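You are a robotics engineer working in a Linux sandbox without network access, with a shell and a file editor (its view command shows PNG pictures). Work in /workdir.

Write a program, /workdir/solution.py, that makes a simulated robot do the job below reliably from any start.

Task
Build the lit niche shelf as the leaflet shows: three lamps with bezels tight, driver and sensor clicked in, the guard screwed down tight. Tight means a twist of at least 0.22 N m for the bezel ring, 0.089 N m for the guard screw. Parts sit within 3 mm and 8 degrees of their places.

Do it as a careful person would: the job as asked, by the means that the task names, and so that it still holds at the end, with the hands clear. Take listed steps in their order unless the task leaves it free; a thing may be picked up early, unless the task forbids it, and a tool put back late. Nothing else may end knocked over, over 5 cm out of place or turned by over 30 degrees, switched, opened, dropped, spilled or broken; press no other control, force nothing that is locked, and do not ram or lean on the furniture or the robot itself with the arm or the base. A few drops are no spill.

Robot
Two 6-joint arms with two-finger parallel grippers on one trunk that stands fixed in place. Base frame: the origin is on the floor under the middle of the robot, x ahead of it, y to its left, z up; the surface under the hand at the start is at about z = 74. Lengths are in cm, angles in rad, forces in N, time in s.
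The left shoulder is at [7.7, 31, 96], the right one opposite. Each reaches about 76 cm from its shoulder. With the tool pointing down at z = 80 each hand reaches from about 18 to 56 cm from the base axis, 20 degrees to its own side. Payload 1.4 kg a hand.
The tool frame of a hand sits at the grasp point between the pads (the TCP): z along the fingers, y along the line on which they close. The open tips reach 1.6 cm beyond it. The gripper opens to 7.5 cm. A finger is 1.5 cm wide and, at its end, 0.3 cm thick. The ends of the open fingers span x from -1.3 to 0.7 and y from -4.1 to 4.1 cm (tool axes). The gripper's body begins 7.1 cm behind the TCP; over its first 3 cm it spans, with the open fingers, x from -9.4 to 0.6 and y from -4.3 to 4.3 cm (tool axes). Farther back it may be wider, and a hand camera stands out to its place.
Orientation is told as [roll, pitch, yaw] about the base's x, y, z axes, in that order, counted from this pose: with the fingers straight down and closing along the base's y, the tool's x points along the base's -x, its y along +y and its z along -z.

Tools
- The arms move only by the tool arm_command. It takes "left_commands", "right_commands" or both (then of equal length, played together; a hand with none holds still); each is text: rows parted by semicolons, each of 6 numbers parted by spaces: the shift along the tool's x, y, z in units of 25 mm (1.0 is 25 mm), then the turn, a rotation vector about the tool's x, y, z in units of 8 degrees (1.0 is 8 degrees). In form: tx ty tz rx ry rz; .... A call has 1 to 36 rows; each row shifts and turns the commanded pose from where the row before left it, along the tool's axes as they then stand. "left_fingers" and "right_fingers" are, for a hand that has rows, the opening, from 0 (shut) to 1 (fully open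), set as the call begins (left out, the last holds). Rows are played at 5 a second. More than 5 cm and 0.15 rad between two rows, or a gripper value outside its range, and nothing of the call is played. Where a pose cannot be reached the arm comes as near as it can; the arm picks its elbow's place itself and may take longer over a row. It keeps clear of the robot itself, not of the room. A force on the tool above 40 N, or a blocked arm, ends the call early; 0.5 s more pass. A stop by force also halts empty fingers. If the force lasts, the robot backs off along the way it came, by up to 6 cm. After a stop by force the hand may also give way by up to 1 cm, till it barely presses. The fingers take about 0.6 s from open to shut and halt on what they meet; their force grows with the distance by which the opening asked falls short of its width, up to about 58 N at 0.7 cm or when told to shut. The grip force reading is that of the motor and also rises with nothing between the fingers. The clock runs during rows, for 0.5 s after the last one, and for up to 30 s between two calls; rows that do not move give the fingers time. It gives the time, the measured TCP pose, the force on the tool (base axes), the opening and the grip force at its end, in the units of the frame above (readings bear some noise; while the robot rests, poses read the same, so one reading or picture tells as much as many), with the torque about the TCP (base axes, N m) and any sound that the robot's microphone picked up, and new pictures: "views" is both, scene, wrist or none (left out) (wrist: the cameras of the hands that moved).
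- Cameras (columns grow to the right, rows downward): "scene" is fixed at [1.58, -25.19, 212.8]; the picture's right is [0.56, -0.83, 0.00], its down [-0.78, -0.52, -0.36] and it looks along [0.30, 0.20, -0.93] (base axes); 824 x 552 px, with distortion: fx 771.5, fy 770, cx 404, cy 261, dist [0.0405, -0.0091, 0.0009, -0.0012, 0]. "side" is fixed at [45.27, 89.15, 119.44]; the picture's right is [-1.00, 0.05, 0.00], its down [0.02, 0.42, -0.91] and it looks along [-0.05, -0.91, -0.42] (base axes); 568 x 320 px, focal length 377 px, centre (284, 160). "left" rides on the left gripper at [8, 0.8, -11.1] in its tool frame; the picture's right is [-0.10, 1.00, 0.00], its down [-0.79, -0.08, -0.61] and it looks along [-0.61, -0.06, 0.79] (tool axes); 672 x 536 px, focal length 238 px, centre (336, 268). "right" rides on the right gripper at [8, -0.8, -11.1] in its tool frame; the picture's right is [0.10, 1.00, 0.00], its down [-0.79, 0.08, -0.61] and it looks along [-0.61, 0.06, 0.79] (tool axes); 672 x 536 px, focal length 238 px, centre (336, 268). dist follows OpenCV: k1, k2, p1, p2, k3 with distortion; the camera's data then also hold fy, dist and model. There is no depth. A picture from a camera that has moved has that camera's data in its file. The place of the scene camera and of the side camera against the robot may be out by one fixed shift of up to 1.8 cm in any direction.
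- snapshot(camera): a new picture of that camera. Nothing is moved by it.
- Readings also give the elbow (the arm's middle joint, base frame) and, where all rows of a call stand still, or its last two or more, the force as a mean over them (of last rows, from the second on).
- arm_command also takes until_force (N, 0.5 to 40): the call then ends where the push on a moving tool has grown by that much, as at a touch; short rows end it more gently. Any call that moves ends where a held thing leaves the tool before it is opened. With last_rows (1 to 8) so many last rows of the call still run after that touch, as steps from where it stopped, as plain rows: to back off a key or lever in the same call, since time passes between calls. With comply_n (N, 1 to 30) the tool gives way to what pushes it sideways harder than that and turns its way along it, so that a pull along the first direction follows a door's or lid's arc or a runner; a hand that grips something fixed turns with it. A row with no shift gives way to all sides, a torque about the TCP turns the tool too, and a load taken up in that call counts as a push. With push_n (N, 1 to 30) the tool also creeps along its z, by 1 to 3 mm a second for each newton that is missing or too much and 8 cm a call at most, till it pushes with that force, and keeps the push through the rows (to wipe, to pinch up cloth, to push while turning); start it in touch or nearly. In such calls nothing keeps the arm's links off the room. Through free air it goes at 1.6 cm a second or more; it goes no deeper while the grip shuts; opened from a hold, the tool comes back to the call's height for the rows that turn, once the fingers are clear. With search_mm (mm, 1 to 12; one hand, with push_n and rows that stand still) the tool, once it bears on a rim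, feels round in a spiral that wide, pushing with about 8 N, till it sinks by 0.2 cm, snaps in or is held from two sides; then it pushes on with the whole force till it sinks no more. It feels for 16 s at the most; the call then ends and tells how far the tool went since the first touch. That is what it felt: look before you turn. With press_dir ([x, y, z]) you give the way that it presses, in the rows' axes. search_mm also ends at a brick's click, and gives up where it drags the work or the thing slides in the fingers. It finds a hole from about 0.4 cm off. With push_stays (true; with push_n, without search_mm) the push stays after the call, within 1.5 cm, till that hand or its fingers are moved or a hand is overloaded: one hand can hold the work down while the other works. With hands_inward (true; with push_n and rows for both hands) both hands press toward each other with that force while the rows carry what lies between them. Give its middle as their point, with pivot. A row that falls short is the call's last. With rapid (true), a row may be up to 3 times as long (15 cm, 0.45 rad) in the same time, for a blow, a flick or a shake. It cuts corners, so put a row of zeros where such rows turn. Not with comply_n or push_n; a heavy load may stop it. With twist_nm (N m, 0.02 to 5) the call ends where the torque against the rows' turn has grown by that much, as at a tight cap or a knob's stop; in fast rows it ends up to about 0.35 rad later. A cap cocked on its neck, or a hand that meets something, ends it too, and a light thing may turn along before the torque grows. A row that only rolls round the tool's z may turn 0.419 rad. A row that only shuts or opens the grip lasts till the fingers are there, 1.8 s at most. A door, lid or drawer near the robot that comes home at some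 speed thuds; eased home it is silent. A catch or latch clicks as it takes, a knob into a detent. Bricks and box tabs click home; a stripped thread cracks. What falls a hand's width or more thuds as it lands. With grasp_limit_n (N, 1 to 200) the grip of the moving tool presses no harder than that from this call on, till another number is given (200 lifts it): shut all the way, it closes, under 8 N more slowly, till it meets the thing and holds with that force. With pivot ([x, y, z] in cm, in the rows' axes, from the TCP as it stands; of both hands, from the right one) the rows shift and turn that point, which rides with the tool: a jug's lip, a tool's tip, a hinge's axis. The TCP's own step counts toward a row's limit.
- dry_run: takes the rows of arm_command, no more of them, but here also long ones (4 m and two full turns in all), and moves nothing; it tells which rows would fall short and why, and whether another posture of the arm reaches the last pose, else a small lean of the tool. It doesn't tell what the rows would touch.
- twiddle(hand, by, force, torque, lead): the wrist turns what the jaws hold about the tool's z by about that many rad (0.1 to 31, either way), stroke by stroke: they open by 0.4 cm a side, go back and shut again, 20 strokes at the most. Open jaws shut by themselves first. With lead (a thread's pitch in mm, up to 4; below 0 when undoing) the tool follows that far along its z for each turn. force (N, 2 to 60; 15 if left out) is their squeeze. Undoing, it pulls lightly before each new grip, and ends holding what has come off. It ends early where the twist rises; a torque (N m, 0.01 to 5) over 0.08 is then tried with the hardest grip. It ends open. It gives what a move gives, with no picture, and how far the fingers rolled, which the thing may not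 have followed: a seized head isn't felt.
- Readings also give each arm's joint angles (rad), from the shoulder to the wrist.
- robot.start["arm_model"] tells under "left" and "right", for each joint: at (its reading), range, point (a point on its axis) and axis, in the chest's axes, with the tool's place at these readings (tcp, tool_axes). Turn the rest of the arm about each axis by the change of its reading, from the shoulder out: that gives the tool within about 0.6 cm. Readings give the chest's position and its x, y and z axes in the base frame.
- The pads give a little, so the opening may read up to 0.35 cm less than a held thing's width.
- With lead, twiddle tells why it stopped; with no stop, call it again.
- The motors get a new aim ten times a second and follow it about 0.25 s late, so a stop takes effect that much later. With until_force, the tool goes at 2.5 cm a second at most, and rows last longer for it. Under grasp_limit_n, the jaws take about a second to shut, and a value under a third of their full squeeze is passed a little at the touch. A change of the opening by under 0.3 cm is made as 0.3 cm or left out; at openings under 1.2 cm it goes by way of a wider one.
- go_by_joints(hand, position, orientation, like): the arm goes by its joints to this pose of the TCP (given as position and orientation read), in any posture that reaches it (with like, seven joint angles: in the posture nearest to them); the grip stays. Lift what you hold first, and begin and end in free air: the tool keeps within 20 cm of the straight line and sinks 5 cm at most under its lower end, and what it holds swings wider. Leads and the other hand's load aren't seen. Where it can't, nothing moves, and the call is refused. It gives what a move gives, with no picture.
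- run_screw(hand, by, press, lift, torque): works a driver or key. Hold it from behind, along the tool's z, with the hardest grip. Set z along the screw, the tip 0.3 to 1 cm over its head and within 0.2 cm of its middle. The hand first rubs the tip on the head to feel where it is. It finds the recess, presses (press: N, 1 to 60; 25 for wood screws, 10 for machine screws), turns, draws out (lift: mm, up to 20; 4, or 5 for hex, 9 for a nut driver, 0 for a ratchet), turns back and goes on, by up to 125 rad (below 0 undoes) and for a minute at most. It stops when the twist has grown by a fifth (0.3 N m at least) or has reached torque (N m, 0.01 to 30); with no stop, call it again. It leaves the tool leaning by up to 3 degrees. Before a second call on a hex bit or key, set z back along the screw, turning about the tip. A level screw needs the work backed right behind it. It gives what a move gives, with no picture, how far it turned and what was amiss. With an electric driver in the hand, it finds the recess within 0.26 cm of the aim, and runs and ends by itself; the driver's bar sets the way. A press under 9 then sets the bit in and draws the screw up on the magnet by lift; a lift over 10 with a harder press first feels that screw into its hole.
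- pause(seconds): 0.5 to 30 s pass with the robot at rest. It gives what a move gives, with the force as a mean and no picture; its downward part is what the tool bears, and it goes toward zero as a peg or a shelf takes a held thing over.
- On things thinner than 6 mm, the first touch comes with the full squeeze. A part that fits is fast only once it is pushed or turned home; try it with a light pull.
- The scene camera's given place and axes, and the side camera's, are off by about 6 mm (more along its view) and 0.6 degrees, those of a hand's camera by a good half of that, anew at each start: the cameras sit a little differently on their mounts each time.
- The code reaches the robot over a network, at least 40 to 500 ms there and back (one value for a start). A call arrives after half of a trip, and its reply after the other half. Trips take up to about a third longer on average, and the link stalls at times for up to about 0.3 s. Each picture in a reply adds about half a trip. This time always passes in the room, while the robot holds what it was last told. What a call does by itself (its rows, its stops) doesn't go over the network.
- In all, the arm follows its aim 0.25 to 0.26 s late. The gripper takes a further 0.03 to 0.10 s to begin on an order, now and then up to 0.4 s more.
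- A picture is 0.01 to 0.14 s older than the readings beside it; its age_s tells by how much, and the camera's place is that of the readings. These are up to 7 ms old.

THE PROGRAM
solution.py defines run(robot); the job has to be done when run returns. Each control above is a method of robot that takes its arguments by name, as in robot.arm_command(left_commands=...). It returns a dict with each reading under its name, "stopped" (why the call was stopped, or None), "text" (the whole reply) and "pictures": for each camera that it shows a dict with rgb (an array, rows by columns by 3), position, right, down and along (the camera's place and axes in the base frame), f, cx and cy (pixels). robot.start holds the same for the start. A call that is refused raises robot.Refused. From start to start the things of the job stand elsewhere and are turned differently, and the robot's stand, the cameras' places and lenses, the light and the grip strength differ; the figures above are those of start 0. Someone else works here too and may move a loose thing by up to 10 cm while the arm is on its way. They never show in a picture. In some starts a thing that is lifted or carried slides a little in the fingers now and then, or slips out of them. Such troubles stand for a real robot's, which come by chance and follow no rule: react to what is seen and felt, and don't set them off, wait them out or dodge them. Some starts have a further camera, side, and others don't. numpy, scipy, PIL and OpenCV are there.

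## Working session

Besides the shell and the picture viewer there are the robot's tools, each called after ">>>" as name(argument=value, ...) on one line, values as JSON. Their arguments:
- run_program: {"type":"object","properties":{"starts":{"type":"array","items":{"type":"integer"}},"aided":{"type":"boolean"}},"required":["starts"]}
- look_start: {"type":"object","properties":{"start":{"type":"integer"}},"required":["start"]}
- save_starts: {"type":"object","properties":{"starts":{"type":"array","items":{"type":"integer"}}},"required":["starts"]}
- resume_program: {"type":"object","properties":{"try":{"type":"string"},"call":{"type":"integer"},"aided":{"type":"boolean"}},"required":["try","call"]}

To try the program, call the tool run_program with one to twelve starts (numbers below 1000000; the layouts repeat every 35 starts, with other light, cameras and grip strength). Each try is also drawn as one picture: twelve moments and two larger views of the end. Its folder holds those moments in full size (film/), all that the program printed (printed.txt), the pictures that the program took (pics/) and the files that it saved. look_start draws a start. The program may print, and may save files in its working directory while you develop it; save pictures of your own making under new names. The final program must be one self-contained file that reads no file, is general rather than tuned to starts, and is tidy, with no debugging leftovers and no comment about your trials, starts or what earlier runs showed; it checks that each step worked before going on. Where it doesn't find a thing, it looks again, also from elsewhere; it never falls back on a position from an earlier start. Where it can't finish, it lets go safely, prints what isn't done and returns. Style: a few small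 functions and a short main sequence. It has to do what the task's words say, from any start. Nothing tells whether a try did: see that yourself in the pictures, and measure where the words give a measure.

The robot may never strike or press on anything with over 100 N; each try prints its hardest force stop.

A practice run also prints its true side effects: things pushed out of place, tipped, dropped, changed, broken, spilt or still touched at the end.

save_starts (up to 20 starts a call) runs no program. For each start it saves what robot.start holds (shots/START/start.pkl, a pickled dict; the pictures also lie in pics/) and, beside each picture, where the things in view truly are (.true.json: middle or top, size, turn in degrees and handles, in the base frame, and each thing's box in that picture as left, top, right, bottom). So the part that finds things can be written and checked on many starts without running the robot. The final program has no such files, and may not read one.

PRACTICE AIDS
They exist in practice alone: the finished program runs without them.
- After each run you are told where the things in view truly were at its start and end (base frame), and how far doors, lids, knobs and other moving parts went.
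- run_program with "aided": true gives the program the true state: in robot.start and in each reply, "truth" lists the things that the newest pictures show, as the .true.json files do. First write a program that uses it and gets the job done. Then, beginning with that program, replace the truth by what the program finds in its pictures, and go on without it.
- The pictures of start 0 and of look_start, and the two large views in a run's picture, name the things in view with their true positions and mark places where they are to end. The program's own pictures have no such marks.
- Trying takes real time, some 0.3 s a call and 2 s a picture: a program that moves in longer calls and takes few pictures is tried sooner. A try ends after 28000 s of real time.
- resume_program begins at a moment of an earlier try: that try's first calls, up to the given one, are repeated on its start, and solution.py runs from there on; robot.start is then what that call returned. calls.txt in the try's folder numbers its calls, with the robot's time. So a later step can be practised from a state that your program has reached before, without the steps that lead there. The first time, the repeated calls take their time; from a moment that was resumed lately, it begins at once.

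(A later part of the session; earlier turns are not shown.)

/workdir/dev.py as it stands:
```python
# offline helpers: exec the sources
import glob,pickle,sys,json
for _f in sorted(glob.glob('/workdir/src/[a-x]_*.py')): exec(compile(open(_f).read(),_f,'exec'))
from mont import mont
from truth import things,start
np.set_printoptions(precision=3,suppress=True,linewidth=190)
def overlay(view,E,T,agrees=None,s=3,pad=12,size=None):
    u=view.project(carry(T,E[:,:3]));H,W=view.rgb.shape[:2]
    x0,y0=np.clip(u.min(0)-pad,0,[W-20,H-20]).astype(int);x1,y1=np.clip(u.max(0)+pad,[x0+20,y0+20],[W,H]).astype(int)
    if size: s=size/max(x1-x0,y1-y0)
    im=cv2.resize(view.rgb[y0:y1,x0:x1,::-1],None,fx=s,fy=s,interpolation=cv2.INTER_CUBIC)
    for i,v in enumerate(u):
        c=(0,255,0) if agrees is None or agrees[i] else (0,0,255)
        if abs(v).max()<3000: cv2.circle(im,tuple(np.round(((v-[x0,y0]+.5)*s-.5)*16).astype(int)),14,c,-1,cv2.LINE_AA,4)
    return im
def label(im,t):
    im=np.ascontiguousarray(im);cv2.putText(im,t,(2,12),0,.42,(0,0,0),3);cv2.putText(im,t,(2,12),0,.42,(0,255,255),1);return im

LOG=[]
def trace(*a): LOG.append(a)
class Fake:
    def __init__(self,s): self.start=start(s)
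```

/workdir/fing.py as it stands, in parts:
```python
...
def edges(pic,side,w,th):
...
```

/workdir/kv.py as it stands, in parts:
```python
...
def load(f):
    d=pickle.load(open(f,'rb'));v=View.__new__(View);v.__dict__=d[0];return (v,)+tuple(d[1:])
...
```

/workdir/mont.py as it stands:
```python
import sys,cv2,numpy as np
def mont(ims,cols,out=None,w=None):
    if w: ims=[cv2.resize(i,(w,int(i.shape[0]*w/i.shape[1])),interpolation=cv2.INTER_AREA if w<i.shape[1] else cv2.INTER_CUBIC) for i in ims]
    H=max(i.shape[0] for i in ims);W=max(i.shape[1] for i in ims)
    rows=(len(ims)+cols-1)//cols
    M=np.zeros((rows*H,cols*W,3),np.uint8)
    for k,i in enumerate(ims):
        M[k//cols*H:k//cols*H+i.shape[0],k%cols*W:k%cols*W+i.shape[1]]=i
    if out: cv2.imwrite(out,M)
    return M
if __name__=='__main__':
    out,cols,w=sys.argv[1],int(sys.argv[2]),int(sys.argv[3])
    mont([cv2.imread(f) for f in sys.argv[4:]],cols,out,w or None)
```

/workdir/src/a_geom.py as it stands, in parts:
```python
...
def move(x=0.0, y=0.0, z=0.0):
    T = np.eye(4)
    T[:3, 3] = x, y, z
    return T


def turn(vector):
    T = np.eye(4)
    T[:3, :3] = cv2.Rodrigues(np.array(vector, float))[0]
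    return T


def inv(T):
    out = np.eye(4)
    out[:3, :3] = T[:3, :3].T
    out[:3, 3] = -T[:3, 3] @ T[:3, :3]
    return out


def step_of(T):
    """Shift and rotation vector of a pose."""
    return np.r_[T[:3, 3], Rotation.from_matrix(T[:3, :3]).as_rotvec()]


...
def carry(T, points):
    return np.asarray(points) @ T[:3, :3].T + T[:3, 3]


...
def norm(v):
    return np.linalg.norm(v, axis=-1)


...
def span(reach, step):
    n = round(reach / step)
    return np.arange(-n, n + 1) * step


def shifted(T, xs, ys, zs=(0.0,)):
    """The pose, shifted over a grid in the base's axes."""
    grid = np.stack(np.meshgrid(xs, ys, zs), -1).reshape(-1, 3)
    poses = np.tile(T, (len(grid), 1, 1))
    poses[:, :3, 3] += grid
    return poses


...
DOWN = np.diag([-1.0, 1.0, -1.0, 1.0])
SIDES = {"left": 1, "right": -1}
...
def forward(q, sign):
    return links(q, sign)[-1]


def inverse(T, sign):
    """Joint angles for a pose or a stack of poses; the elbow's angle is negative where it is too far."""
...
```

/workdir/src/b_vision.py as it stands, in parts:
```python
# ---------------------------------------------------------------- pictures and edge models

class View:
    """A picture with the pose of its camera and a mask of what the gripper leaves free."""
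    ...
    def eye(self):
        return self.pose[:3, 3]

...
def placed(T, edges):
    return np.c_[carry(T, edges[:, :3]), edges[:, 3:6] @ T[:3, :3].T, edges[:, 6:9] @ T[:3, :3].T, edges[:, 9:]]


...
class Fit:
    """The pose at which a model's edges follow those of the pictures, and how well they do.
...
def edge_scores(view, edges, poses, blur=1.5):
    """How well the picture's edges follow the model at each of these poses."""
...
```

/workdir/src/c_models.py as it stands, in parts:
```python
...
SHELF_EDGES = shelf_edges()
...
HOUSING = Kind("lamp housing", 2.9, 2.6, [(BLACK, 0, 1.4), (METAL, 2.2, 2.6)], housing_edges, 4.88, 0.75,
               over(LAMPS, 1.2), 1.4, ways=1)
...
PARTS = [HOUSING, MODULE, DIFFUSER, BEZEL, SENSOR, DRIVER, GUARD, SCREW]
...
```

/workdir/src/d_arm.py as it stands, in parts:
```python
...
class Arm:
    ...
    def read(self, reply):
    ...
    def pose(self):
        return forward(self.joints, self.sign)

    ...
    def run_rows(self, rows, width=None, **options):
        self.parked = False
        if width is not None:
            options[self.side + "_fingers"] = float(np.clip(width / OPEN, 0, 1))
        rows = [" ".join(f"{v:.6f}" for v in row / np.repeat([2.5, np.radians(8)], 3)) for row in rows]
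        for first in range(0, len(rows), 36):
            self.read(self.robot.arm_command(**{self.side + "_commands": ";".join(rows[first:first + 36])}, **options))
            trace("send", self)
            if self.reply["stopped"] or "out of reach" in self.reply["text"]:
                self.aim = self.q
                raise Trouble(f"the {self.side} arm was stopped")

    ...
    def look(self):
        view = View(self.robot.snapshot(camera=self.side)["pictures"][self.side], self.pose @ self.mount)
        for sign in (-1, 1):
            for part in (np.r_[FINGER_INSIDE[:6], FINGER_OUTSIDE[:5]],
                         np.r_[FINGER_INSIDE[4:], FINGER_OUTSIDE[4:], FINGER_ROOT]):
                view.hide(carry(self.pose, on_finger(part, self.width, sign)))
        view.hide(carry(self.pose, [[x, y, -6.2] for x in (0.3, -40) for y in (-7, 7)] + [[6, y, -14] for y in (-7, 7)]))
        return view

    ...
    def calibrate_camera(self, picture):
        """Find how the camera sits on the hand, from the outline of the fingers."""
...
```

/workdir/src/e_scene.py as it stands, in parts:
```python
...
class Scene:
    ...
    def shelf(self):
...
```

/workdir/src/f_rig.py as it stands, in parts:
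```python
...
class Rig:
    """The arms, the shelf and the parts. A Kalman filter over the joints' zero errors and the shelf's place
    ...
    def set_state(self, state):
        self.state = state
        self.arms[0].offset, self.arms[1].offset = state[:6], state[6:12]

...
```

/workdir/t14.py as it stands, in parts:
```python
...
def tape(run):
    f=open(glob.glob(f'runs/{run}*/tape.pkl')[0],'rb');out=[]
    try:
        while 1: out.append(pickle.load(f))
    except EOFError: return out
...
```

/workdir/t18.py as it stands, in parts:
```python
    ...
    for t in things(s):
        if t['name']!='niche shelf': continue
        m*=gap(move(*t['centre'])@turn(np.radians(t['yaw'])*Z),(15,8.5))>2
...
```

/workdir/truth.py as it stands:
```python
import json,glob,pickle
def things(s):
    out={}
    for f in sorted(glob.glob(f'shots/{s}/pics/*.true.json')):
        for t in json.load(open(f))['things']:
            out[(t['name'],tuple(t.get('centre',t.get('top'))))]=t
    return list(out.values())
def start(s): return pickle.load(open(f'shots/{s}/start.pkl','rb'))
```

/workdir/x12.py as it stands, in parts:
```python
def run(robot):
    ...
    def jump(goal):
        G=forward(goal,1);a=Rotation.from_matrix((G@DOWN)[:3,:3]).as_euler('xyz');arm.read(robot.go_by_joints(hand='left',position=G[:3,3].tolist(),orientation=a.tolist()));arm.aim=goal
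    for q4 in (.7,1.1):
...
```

```bash
cd /workdir; cat > data.py <<'E'
from dev import *
KINDS={k.name:k for k in PARTS}
def tape0(d):
    f=open(d+'/tape.pkl','rb');out=[]
    try:
        while 1: out.append(pickle.load(f))
    except EOFError: return out
def pic(p): return dict(p,rgb=cv2.imdecode(p['rgb'],1))
def read_pose(r,side):
    M=move(*r[side+'_position']);M[:3,:3]=Rotation.from_euler('xyz',r[side+'_orientation']).as_matrix();return M@DOWN
def true_pose(t):
    k=KINDS.get(t['name']);T=move(*t['centre'][:2],t['foot_top_z'][1])@turn(np.radians(t['yaw'])*Z)
    return T@move(y=-.65) if k is HOUSING else T
def unview(d):
    v=View.__new__(View);v.__dict__=dict(d)
    v.image=cv2.GaussianBlur(v.rgb.astype(np.float32),(0,0),.6);return v
E
cat > t19.py <<'E'
from data import *
out={}
for d in sorted(glob.glob('runs/030*')):
    s=int(d.split('start')[1]);T=tape0(d);st=dict(T[0][2]);st['pictures']={c:pic(p) for c,p in st['pictures'].items()}
    class R: start=st
    rig=Rig(R)
    for a in rig.arms: a.calibrate_camera(st['pictures'][a.side])
    k=pickle.load(open(d+'/k001_scene.pkl','rb'));rig.set_state(k[5]);ts=things(s)
    sh=true_pose([t for t in ts if t['name']=='niche shelf'][0]);D=rig.shelf@inv(sh);C=move(*sh[:3,3])
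    objs=[(inv(C)@true_pose(t),KINDS[t['name']]) for t in ts if t['name'] in KINDS and t['tilt']<2]
    for n,(name,a,r) in enumerate(T):
        if name in('arm_command','go_by_joints'):
            for arm in rig.arms: arm.read(r)
        if name=='snapshot' and a['camera']!='scene':
            arm=rig.arms[a['camera']=='right']
            class RR:
                @staticmethod
                def snapshot(camera): return {'pictures':{camera:pic(r['pictures'][camera])}}
            arm.robot=RR;v=arm.look();c=arm.pose[:3,3]*[1,1,0]+[0,0,76];G=move(*c)
            near=[(inv(G)@C@P,K) for P,K in objs if norm((C@P)[:3,3]-c)<22]
            def model(eye): return np.vstack([placed(P,K.edges(carry(inv(P),eye))) for P,K in near]+[placed(inv(G)@sh,SHELF_EDGES)[norm(carry(sh,SHELF_EDGES[:,:3])-c)<25]])
            g=D@G;E=model(carry(inv(g),v.eye))
            if len(E)<60: continue
            ps=shifted(g,span(2,.2),span(2,.2),span(1,.5));f=Fit([v],model,g,[2,2,2,.05,.05,.05],(8,6,4,3,2,2),ps[np.argmax(edge_scores(v,E[::2],ps,2))])
            true=G@inv(f.pose)@arm.pose;cov=np.linalg.inv(f.sure+np.eye(6)*1e-3)
            if f.share>.6 and np.sqrt(np.diag(cov)[3:]).max()<.004: out.setdefault((s,arm.side),[]).append((arm.q,arm.play,true))
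pickle.dump(out,open('kin.pkl','wb'))
np.set_printoptions(precision=1)
for key in [(20,'left'),(7,'left'),(13,'right')]:
    for q,play,true in out[key]:
        R_=forward(q,SIDES[key[1]]);print(key,q.round(1),'dpos mm',((true-R_)[:3,3]*10).round(),'rot tool',np.degrees(step_of(inv(R_)@true)[3:]),'true q-q',np.degrees(inverse(true,SIDES[key[1]])-q))
E
python3 t19.py
```

```text
(20, 'left') [0.5 1.  0.8 1.3 1.6 0. ] dpos mm [-5. 23. -5.] rot tool [ 0.4  8.1 -1.9] true q-q [ -2.4  12.1 -21.2  17.3  -0.4  -0.5]
(20, 'left') [ 0.5  0.9  0.9  1.1  1.6 -0.7] dpos mm [-0. 26. -8.] rot tool [ 5.7  6.2 -2. ] true q-q [ -2.8   9.6 -15.8  14.6  -0.7  -0.8]
(20, 'left') [0.4 0.9 1.  1.1 1.6 0.6] dpos mm [-3. 20. -7.] rot tool [-4.7  7.4 -1.6] true q-q [ -2.2  10.4 -17.3  15.7  -0.6  -0.5]
(20, 'left') [0.1 0.9 1.  1.  1.6 0. ] dpos mm [-7.  9. -4.] rot tool [ 0.4  8.1 -1.8] true q-q [ -1.2   9.7 -16.5  14.9  -0.6   0.7]
(20, 'left') [-0.1  0.4  1.9  0.7  1.6  0. ] dpos mm [-3. -3. -2.] rot tool [ 0.5  8.2 -1.7] true q-q [-0.1  6.6 -8.4  9.9 -0.6  1.7]
(20, 'left') [-0.3  0.5  1.8  0.8  1.6  0. ] dpos mm [  4. -12.   3.] rot tool [ 0.2  7.7 -1.8] true q-q [ 1.5  6.5 -9.9 11.1 -0.4  3.5]
(7, 'left') [ 0.4  1.   0.9  1.3  1.6 -0. ] dpos mm [-0. -5. -1.] rot tool [-0.2 -3.3  1.8] true q-q [ 0.7 -4.   7.1 -6.4  0.2 -1.1]
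(7, 'left') [ 0.5  0.9  1.1  1.2  1.6 -0.6] dpos mm [ 1. -5. -1.] rot tool [-2.  -2.7  1.7] true q-q [ 0.7 -3.1  5.3 -5.5  0.1 -1. ]
(7, 'left') [0.4 0.9 1.1 1.2 1.6 0.7] dpos mm [-1. -5. -1.] rot tool [ 1.5 -2.6  2.2] true q-q [ 1.  -3.   5.  -5.   0.4 -1.2]
(7, 'left') [0.1 0.8 1.3 1.1 1.6 0. ] dpos mm [ 1.  1. -0.] rot tool [-0.  -3.1  2.1] true q-q [ 0.1 -2.9  4.5 -4.7  0.1 -1.9]
(7, 'left') [-0.   0.5  1.9  0.9  1.6  0. ] dpos mm [1. 0. 0.] rot tool [ 0.1 -3.4  2.5] true q-q [ 0.3 -2.9  3.5 -4.  -0.1 -2.2]
(7, 'left') [-0.1  1.3  0.5  1.   1.6  0. ] dpos mm [ 6.  1. 20.] rot tool [-0.3 -6.   2.5] true q-q [  0.3 -10.9  18.4 -13.5   0.5  -2.3]
(7, 'left') [-0.3  0.5  1.8  0.9  1.6  0. ] dpos mm [3. 4. 1.] rot tool [ 0.2 -4.   2.5] true q-q [-0.3 -3.   3.3 -4.4 -0.1 -2.8]
(7, 'left') [-0.2  1.1  0.7  1.2  1.6  0. ] dpos mm [-4.  4.  1.] rot tool [-0.1 -3.3  2.1] true q-q [-0.3 -7.4 13.9 -9.8  0.  -2.4]
(7, 'left') [-0.2  0.9  1.2  1.2  1.6  0. ] dpos mm [-2.  2. -1.] rot tool [ 0.1 -3.6  2.4] true q-q [-0.1 -4.2  7.1 -6.5 -0.  -2.5]
(7, 'left') [-0.6  0.6  1.6  0.9  1.6  0. ] dpos mm [-2.  6. -0.] rot tool [ 0.1 -3.3  2.3] true q-q [-0.7 -2.7  3.8 -4.4 -0.  -3. ]
(7, 'left') [-0.4  1.   0.9  1.2  1.6  0. ] dpos mm [-5.  6. -1.] rot tool [ 0.5 -3.6  2.1] true q-q [-0.9 -5.1  9.3 -7.8 -0.5 -3. ]
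(7, 'left') [-0.4  1.2  0.5  1.1  1.6  0. ] dpos mm [-2.  7. 11.] rot tool [-0.2 -4.3  2.1] true q-q [ -0.5  -9.4  16.3 -11.2   0.1  -2.6]
(13, 'right') [0.8 1.1 0.6 1.3 1.6 0. ] dpos mm [-2. 13.  2.] rot tool [ 1.7 -3.8 -3. ] true q-q [ 2.  -4.3  7.6 -7.1  2.  -1.2]
(13, 'right') [ 0.7  1.1  0.7  1.3  1.5 -0.6] dpos mm [-1. 15.  1.] rot tool [ 4.  -2.  -3.5] true q-q [ 2.2 -4.   7.  -7.2  2.1 -1. ]
(13, 'right') [0.7 1.1 0.7 1.3 1.6 0.7] dpos mm [-3. 12.  1.] rot tool [-1.1 -4.1 -3.1] true q-q [ 2.1 -4.   7.  -6.8  1.8 -1.1]
(13, 'right') [-0.3  0.8  1.5  0.9  1.5  0. ] dpos mm [-2. -4. -1.] rot tool [ 1.1 -4.  -3.3] true q-q [ 0.2 -3.7  6.1 -6.4  1.2 -3. ]
(13, 'right') [-0.3  0.2  2.2  0.8  1.5  0. ] dpos mm [-2. -4. -1.] rot tool [ 1.3 -4.2 -3.3] true q-q [ 0.5 -3.9  4.  -4.3  1.3 -2.7]
(13, 'right') [-0.1  0.6  1.7  0.8  1.5  0. ] dpos mm [-1. -1.  1.] rot tool [ 2.  -4.3 -3.2] true q-q [ 1.1 -4.   5.5 -5.8  2.  -2.1]
(13, 'right') [0.  0.5 1.8 0.9 1.5 0. ] dpos mm [ 0.  1. -1.] rot tool [ 1.5 -3.9 -3.2] true q-q [ 1.3 -3.3  4.3 -5.   1.5 -1.8]
(13, 'right') [0.1 0.3 2.1 0.8 1.5 0. ] dpos mm [ 1.  2. -0.] rot tool [ 1.5 -4.3 -3.1] true q-q [ 1.7 -3.7  3.8 -4.5  1.6 -1.3]
(13, 'right') [0.2 0.2 2.4 0.7 1.5 0. ] dpos mm [ 0.  3. -1.] rot tool [ 1.7 -5.1 -3.2] true q-q [ 2.5 -4.5  4.3 -4.8  1.8 -0.6]
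(13, 'right') [0.1 0.5 1.7 0.9 1.5 0. ] dpos mm [ 0.  4. -1.] rot tool [ 1.6 -3.8 -3.4] true q-q [ 1.7 -3.1  4.2 -4.9  1.6 -1.6]
(13, 'right') [0.1 0.9 1.2 1.1 1.5 0. ] dpos mm [ 0.  3. -1.] rot tool [ 1.6 -4.3 -3.1] true q-q [ 1.3 -4.3  6.9 -7.   1.6 -1.7]
(13, 'right') [0.4 0.4 2.  0.8 1.5 0. ] dpos mm [ 1.  7. -0.] rot tool [ 1.6 -4.3 -3. ] true q-q [ 2.3 -3.   3.4 -4.7  1.6 -0.7]
```

```bash
cd /workdir && ls && wc -l src/*.py
```

```text
b.sh
base0.py
build.py
cal1.pkl
cal1.py
cal2.py
crop.py
data.py
debug.py
dev.py
edge0.py
fing.py
fing2.py
kin.pkl
kin0.py
kv.py
mont.py
o.sh
pics
runs
shots
solution.py
src
src_old
start0
stiff.py
t1.py
t10.py
t11.py
t12.py
t13.py
t14.py
t15.py
t16.py
t17.py
t18.py
t19.py
t2.py
t3.py
t4.py
t5.py
t6.py
t7.py
t8.py
t9.py
truth.py
v
vis0.py
x1.py
x10.py
x11.py
x12.py
x2.py
x3.py
x4.py
x5.py
x6.py
x7.py
x8.py
x9.py
x9base.py
xcommon.py
  154 src/a_geom.py
  189 src/b_vision.py
  162 src/c_models.py
  185 src/d_arm.py
  144 src/e_scene.py
  142 src/f_rig.py
  976 total
```

```bash
cd /workdir && cat src/a_geom.py src/b_vision.py
```

```text
from dataclasses import dataclass

import cv2
import numpy as np
from scipy.spatial.transform import Rotation

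TABLE = 74.0
X, Y, Z = np.eye(3)
PI = np.pi


class Trouble(Exception):
    """A step did not work out."""


# ---------------------------------------------------------------- poses (4 x 4, cm and rad)

def move(x=0.0, y=0.0, z=0.0):
    T = np.eye(4)
    T[:3, 3] = x, y, z
    return T


def turn(vector):
    T = np.eye(4)
    T[:3, :3] = cv2.Rodrigues(np.array(vector, float))[0]
    return T


def inv(T):
    out = np.eye(4)
    out[:3, :3] = T[:3, :3].T
    out[:3, 3] = -T[:3, 3] @ T[:3, :3]
    return out


def step_of(T):
    """Shift and rotation vector of a pose."""
    return np.r_[T[:3, 3], Rotation.from_matrix(T[:3, :3]).as_rotvec()]


def pose_of(step):
    return move(*step[:3]) @ turn(step[3:])


def carry(T, points):
    return np.asarray(points) @ T[:3, :3].T + T[:3, 3]


def carry_all(poses, points):
    return points @ np.swapaxes(poses[..., :3, :3], -1, -2) + poses[..., None, :3, 3]


def between(A, B, t):
    return A @ pose_of(t * step_of(inv(A) @ B))


def raised(T, height):
    return move(z=height) @ T


def norm(v):
    return np.linalg.norm(v, axis=-1)


def yaw_of(T):
    return np.arctan2(T[1, 0], T[0, 0])


def tilt_of(T):
    return np.arccos(np.clip(T[..., 2, 2], -1, 1))


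def wrap(angle):
    return (angle + PI) % (2 * PI) - PI


def span(reach, step):
    n = round(reach / step)
    return np.arange(-n, n + 1) * step


def shifted(T, xs, ys, zs=(0.0,)):
    """The pose, shifted over a grid in the base's axes."""
    grid = np.stack(np.meshgrid(xs, ys, zs), -1).reshape(-1, 3)
    poses = np.tile(T, (len(grid), 1, 1))
    poses[:, :3, 3] += grid
    return poses


def gap(T, half, points):
    """How far these points lie, seen from above, outside a rectangle round the pose."""
    c, s = np.cos(yaw_of(T)), np.sin(yaw_of(T))
    return norm(np.maximum(abs((points[..., :2] - T[:2, 3]) @ [[c, -s], [s, c]]) - half, 0))


def hand_at(point, yaw, tilt=0.0):
    """The tool at this point, fingers down, turned by `yaw` and then tilted so that its camera sinks."""
    return move(*point) @ turn(yaw * Z) @ turn(-tilt * Y) @ DOWN


# ---------------------------------------------------------------- the arms' kinematics

DOWN = np.diag([-1.0, 1.0, -1.0, 1.0])
SIDES = {"left": 1, "right": -1}
LOW = np.array([-2.58, -1.536, 0.30, -1.536, 0.035, -2.059])
HIGH = np.array([2.58, 2.059, 3.054, 1.536, 3.107, 2.059])
UPPER_ARM, FOREARM, WRIST, HAND = 26.4, np.array([24.5, 0, 6.0]), 7.4, np.array([4.4, 0, 16.63])


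def links(q, sign):
    """The frames of the six joints, then that of the tool."""
    out = [move(6, 30 * sign, 96) @ turn(-sign * q[0] * Z)]
    out.append(out[-1] @ move(2) @ turn(q[1] * Y))
    out.append(out[-1] @ move(z=UPPER_ARM) @ turn((q[2] - PI / 2) * Y))
    out.append(out[-1] @ move(*FOREARM) @ turn((q[3] - PI / 2) * Y))
    out.append(out[-1] @ move(z=-WRIST) @ turn(sign * (q[4] - PI / 2) * X))
    out.append(out[-1] @ turn(sign * q[5] * Z))
    return out + [out[-1] @ DOWN @ move(*HAND)]


def forward(q, sign):
    return links(q, sign)[-1]


def inverse(T, sign):
    """Joint angles for a pose or a stack of poses; the elbow's angle is negative where it is too far."""
    wrist = T[..., :3, 3] - T[..., :3, :3] @ HAND - [6, 30 * sign, 96]
    swing = np.arctan2(wrist[..., 1], wrist[..., 0])
    R = T[..., :3, :3] * [-1, 1, -1]
    c, s = np.cos(swing)[..., None], np.sin(swing)[..., None]
    ahead, across = c * R[..., 0, :] + s * R[..., 1, :], c * R[..., 1, :] - s * R[..., 0, :]
    pitch = np.arctan2(ahead[..., 2], R[..., 2, 2])
    lean = -np.arcsin(np.clip(across[..., 2], -1, 1))
    roll = np.arctan2(across[..., 0], across[..., 1])
    x = norm(wrist[..., :2]) - 2 + WRIST * np.sin(pitch)
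    z = wrist[..., 2] + WRIST * np.cos(pitch)
    a, b = UPPER_ARM, norm(FOREARM)
    cosine = (x * x + z * z - a * a - b * b) / (2 * a * b)
    bend = np.arccos(np.clip(cosine, -1, 1))
    shoulder = np.arctan2(x, z) - np.arctan2(b * np.sin(bend), a + b * np.cos(bend))
    elbow = np.where(cosine > 1, -cosine, bend + np.arctan2(FOREARM[2], FOREARM[0]))
    return np.stack([-sign * swing, shoulder, elbow, pitch - shoulder - elbow + PI, PI / 2 + sign * lean,
                     sign * roll], -1)


def jacobian(q, sign):
    """How the tool shifts (m) and turns for each joint, in the base's axes."""
    *joints, tool = links(q, sign)
    axes = [-sign * Z, Y, Y, Y, sign * X, sign * Z]
    axes = np.array([F[:3, :3] @ a for F, a in zip(joints, axes)])
    return np.r_[np.cross(axes, [(tool - F)[:3, 3] / 100 for F in joints]).T, axes.T]


# ---------------------------------------------------------------- pictures and edge models

class View:
    """A picture with the pose of its camera and a mask of what the gripper leaves free."""

    def __init__(self, picture, pose=None):
        self.rgb = picture["rgb"]
        self.image = cv2.GaussianBlur(self.rgb.astype(np.float32), (0, 0), 0.6)
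        self.free = np.ones(self.rgb.shape[:2], np.float32)
        self.focal = np.array([picture["f"], picture.get("fy", picture["f"])])
        self.centre = np.array([picture["cx"], picture["cy"]]) - 0.5
        self.dist = picture.get("dist")
        if pose is None:
            pose = move(*picture["position"])
            axes = np.array([picture["right"], picture["down"], picture["along"]]).T
            pose[:3, :3] = Rotation.from_matrix(axes).as_matrix()
        self.pose = pose

    @property
    def eye(self):
        return self.pose[:3, 3]

    def project(self, points):
        local = (points - self.eye) @ self.pose[:3, :3]
        u = local[..., :2] / np.maximum(local[..., 2:], 0.01)
        if self.dist is not None:
            k1, k2, p1, p2, k3 = self.dist
            x, y = u[..., 0], u[..., 1]
            r = x * x + y * y
            g = 1 + r * (k1 + r * (k2 + r * k3))
            u = np.stack([x * g + 2 * p1 * x * y + p2 * (r + 2 * x * x),
                          y * g + p1 * (r + 2 * y * y) + 2 * p2 * x * y], -1)
        return u * self.focal + self.centre

    def hide(self, points, margin=2):
        """Mask the outline of these points."""
        hull = cv2.convexHull(np.clip(self.project(points), -3000, 3000).round().astype(np.int32))
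        cv2.fillConvexPoly(self.free, hull, 0)
        cv2.polylines(self.free, [hull], True, 0, 2 * margin + 1)


def sample(image, pixels):
    """The image at these places; zero outside it."""
    flat = np.asarray(pixels, np.float32).reshape(-1, 2)
    padded = np.r_[flat, np.zeros((-len(flat) % 512, 2), np.float32)].reshape(-1, 512, 2)
    out = cv2.remap(image, padded, None, cv2.INTER_LINEAR).reshape((-1,) + image.shape[2:])
    return out[:len(flat)].reshape(pixels.shape[:-1] + image.shape[2:])


# An edge model has a row for each point: place, direction along the edge, direction across it,
# and the mix of red, green and blue that rises in that direction.
LIGHTER = np.array([0.6, 0.4, 0.0])
BLUER = np.array([0.0, 0.0, 1.0])
PALER = np.array([-1.15, 0.75, 0.75])


def arc(centre, radius, rises, n=32, start=0.0, end=2 * PI):
    a = start + (np.arange(n) + 0.5) / n * (end - start)
    out = np.c_[np.cos(a), np.sin(a), 0 * a]
    return np.c_[centre + radius * out, np.cross(Z, out), out, np.tile(rises, (n, 1))]


def line(a, b, across, rises, step=0.5):
    a, b = np.array(a, float), np.array(b, float)
    n = max(1, round(norm(b - a) / step))
    t = (np.arange(n)[:, None] + 0.5) / n
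    return np.c_[a + t * (b - a), np.tile(np.r_[(b - a) / norm(b - a), across, rises], (n, 1))]


def rectangle(centre, x, y, rises, step=0.5, corner=0.15):
    c = np.array(centre, float)
    sides = [line(c + s * x * X - (y - corner) * Y, c + s * x * X + (y - corner) * Y, s * X, rises, step) for s in (-1, 1)]
    sides += [line(c + s * y * Y - (x - corner) * X, c + s * y * Y + (x - corner) * X, s * Y, rises, step) for s in (-1, 1)]
    return np.vstack(sides)


def drum(eye, radius, top, bottom, rises, n=36):
    """The outline of a cylinder about z, seen from `eye`."""
    facing = np.arctan2(eye[1], eye[0])
    half = np.arccos(min(1, radius / (norm(eye[:2]) + 1e-9)))
    rows = []
    for z, seen in ((top, eye[2] > top), (bottom, eye[2] < bottom)):
        a, b = (half, 2 * PI - half) if seen else (-half, half)
        rows.append(arc(z * Z, radius, rises, round(n * (b - a) / 2 / PI), facing + a, facing + b))
    if half > 0.5:
        for a in (facing - half, facing + half):
            out = np.array([np.cos(a), np.sin(a), 0])
            rows.append(line(radius * out + top * Z, radius * out + bottom * Z, out, rises, 2 * PI * radius / n))
    return np.vstack(rows)


def block(eye, x, y, bottom, rises):
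    """The outline of a box whose top is at z = 0, seen from `eye`."""
    rows = rectangle([0, 0, 0], x, y, rises)
    rows[((eye - rows[:, :3]) * rows[:, 6:9]).sum(1) > 0, 2] = bottom
    return rows


def placed(T, edges):
    return np.c_[carry(T, edges[:, :3]), edges[:, 3:6] @ T[:3, :3].T, edges[:, 6:9] @ T[:3, :3].T, edges[:, 9:]]


def unhidden(edges, eye, T, half, radius):
    """The edge points that an upright prism with its top at `T` leaves in sight."""
    t = np.linspace(0.05, 1, 8)[:, None, None] * (T[2, 3] - edges[:, 2:3]) / (eye[2] - edges[:, 2:3])
    return edges[((gap(T, half, edges[:, :3] + t * (eye - edges[:, :3])) > radius) | (t[..., 0] < 0)).all(0)]


def draw_edges(view, edges, poses):
    """Pixel, direction along and direction across for each edge point, at one pose or a stack of poses."""
    R = np.swapaxes(poses[..., :3, :3], -1, -2)
    points = carry_all(poses, edges[:, :3])
    u = view.project(points)
    along = view.project(points + 0.01 * edges[:, 3:6] @ R) - u
    along /= norm(along)[..., None] + 1e-12
    across = along[..., ::-1] * [1, -1]
    outward = view.project(points + 0.01 * edges[:, 6:9] @ R) - u
    return u, along, across * np.sign((across * outward).sum(-1, keepdims=True))


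def find_edges(view, edges, T, reach):
    """For each edge point the best matching edge within reach: its pixel, its normal and a weight."""
    u, along, across = draw_edges(view, edges, T)
    s = np.arange(-reach - 1, reach + 1.01, 0.5)
    strip = u[:, None] + s[:, None] * across[:, None]
    colours = sum(sample(view.image, strip + k * along[:, None]) for k in (-1, 0, 1)) / 3
    level = (colours * edges[:, None, 9:]).sum(-1)
    rise = level[:, 2:] - level[:, :-2]
    before, at, after, s = rise[:, :-2], rise[:, 1:-1], rise[:, 2:], s[2:-2]
    peaks = at * (at >= before) * (at >= after) * (sample(view.free, strip[:, 2:-2]) > 0.9)
    best = np.arange(len(u)), np.argmax(peaks * np.exp(-0.5 * (s / reach) ** 2), 1)
    offset = s[best[1]] + 0.25 * (before - after)[best] / np.minimum((before - 2 * at + after)[best], -1e-6)
    seen = (sample(view.free, u) > 0.9) & (sample(view.free, u + 3 * across) + sample(view.free, u - 3 * across) > 0.9)
    weight = np.minimum(peaks[best] / 15, 1) * (peaks[best] > 2.5) * seen
    return u + np.where(weight > 0, offset, 0)[:, None] * across, across, weight, seen


class Fit:
    """The pose at which a model's edges follow those of the pictures, and how well they do.

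    `model` gives the edges for a place of the eye in its own frame. The pose is held to `guess` within
    `spread` (shifts and turns along `axes`, else along the guess's own axes).
    """

    def __init__(self, views, model, guess, spread, reaches=(5, 3, 2, 2), start=None, axes=None):
        T, swell = (guess if start is None else start), 0.0
        prior = np.diag(np.r_[1 / np.array(spread, float) ** 2, 1 / 0.15 ** 2])
        if axes is not None:
            turned = np.eye(7)
            turned[:6, :6] = np.kron(np.eye(2), axes[:3, :3].T @ guess[:3, :3])
            prior = turned.T @ prior @ turned
        for reach in reaches:
            self.edges = [model(carry(inv(T), view.eye)) for view in views]
            matches = [find_edges(view, edges, T, reach) for view, edges in zip(views, self.edges)]
            weight, seen = (np.concatenate([match[k] for match in matches]) for k in (2, 3))
            for k in range(3):
                rows = np.vstack([self.misses(*each, T) for each in zip(views, self.edges, matches)])
                J, miss = rows[:, :7], rows[:, 7] - swell * rows[:, 6]
                w = weight / (1 + (miss / max(0.45, reach / (1.5 + 1.5 * k))) ** 2) ** 2 / 0.5 ** 2
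                sure = J.T @ (J * w[:, None])
                back = np.r_[step_of(inv(T) @ guess), -swell]
                change = np.linalg.solve(sure + prior, J.T @ (w * miss) + prior @ back)
                T, swell = T @ pose_of(change[:6]), swell + change[6]
        self.pose, self.sure = T, sure[:6, :6]
        self.agrees = (weight > 0) & (abs(miss) < 0.8)
        self.count = int(self.agrees.sum())
        self.share = self.count / max(seen.sum(), 1)
        self.score = (weight * np.exp(-(miss / 0.8) ** 2)).sum()

    @staticmethod
    def misses(view, edges, match, T):
        """For each edge point: how its miss depends on the pose and on the glare of light areas, then the miss."""
        found, across = match[:2]
        points = carry(T, edges[:, :3])
        u = view.project(points)
        slope = np.stack([((view.project(points + 1e-3 * a) - u) * across).sum(1) * 1e3 for a in T[:3, :3].T], 1)
        return np.c_[slope, np.cross(edges[:, :3], slope), np.sign(edges[:, 9:].sum(1)), ((found - u) * across).sum(1)]


def edge_scores(view, edges, poses, blur=1.5):
    """How well the picture's edges follow the model at each of these poses."""
    u, _, across = draw_edges(view, edges, poses)
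    image = cv2.GaussianBlur(view.image, (0, 0), blur)
    ahead, behind = u + blur * across, u - blur * across
    rise = ((sample(image, ahead) - sample(image, behind)) * edges[:, 9:]).sum(-1)
    free = np.minimum(sample(view.free, ahead), sample(view.free, behind)) > 0.9
    return (np.tanh(rise / 20) * free).sum(-1)
```

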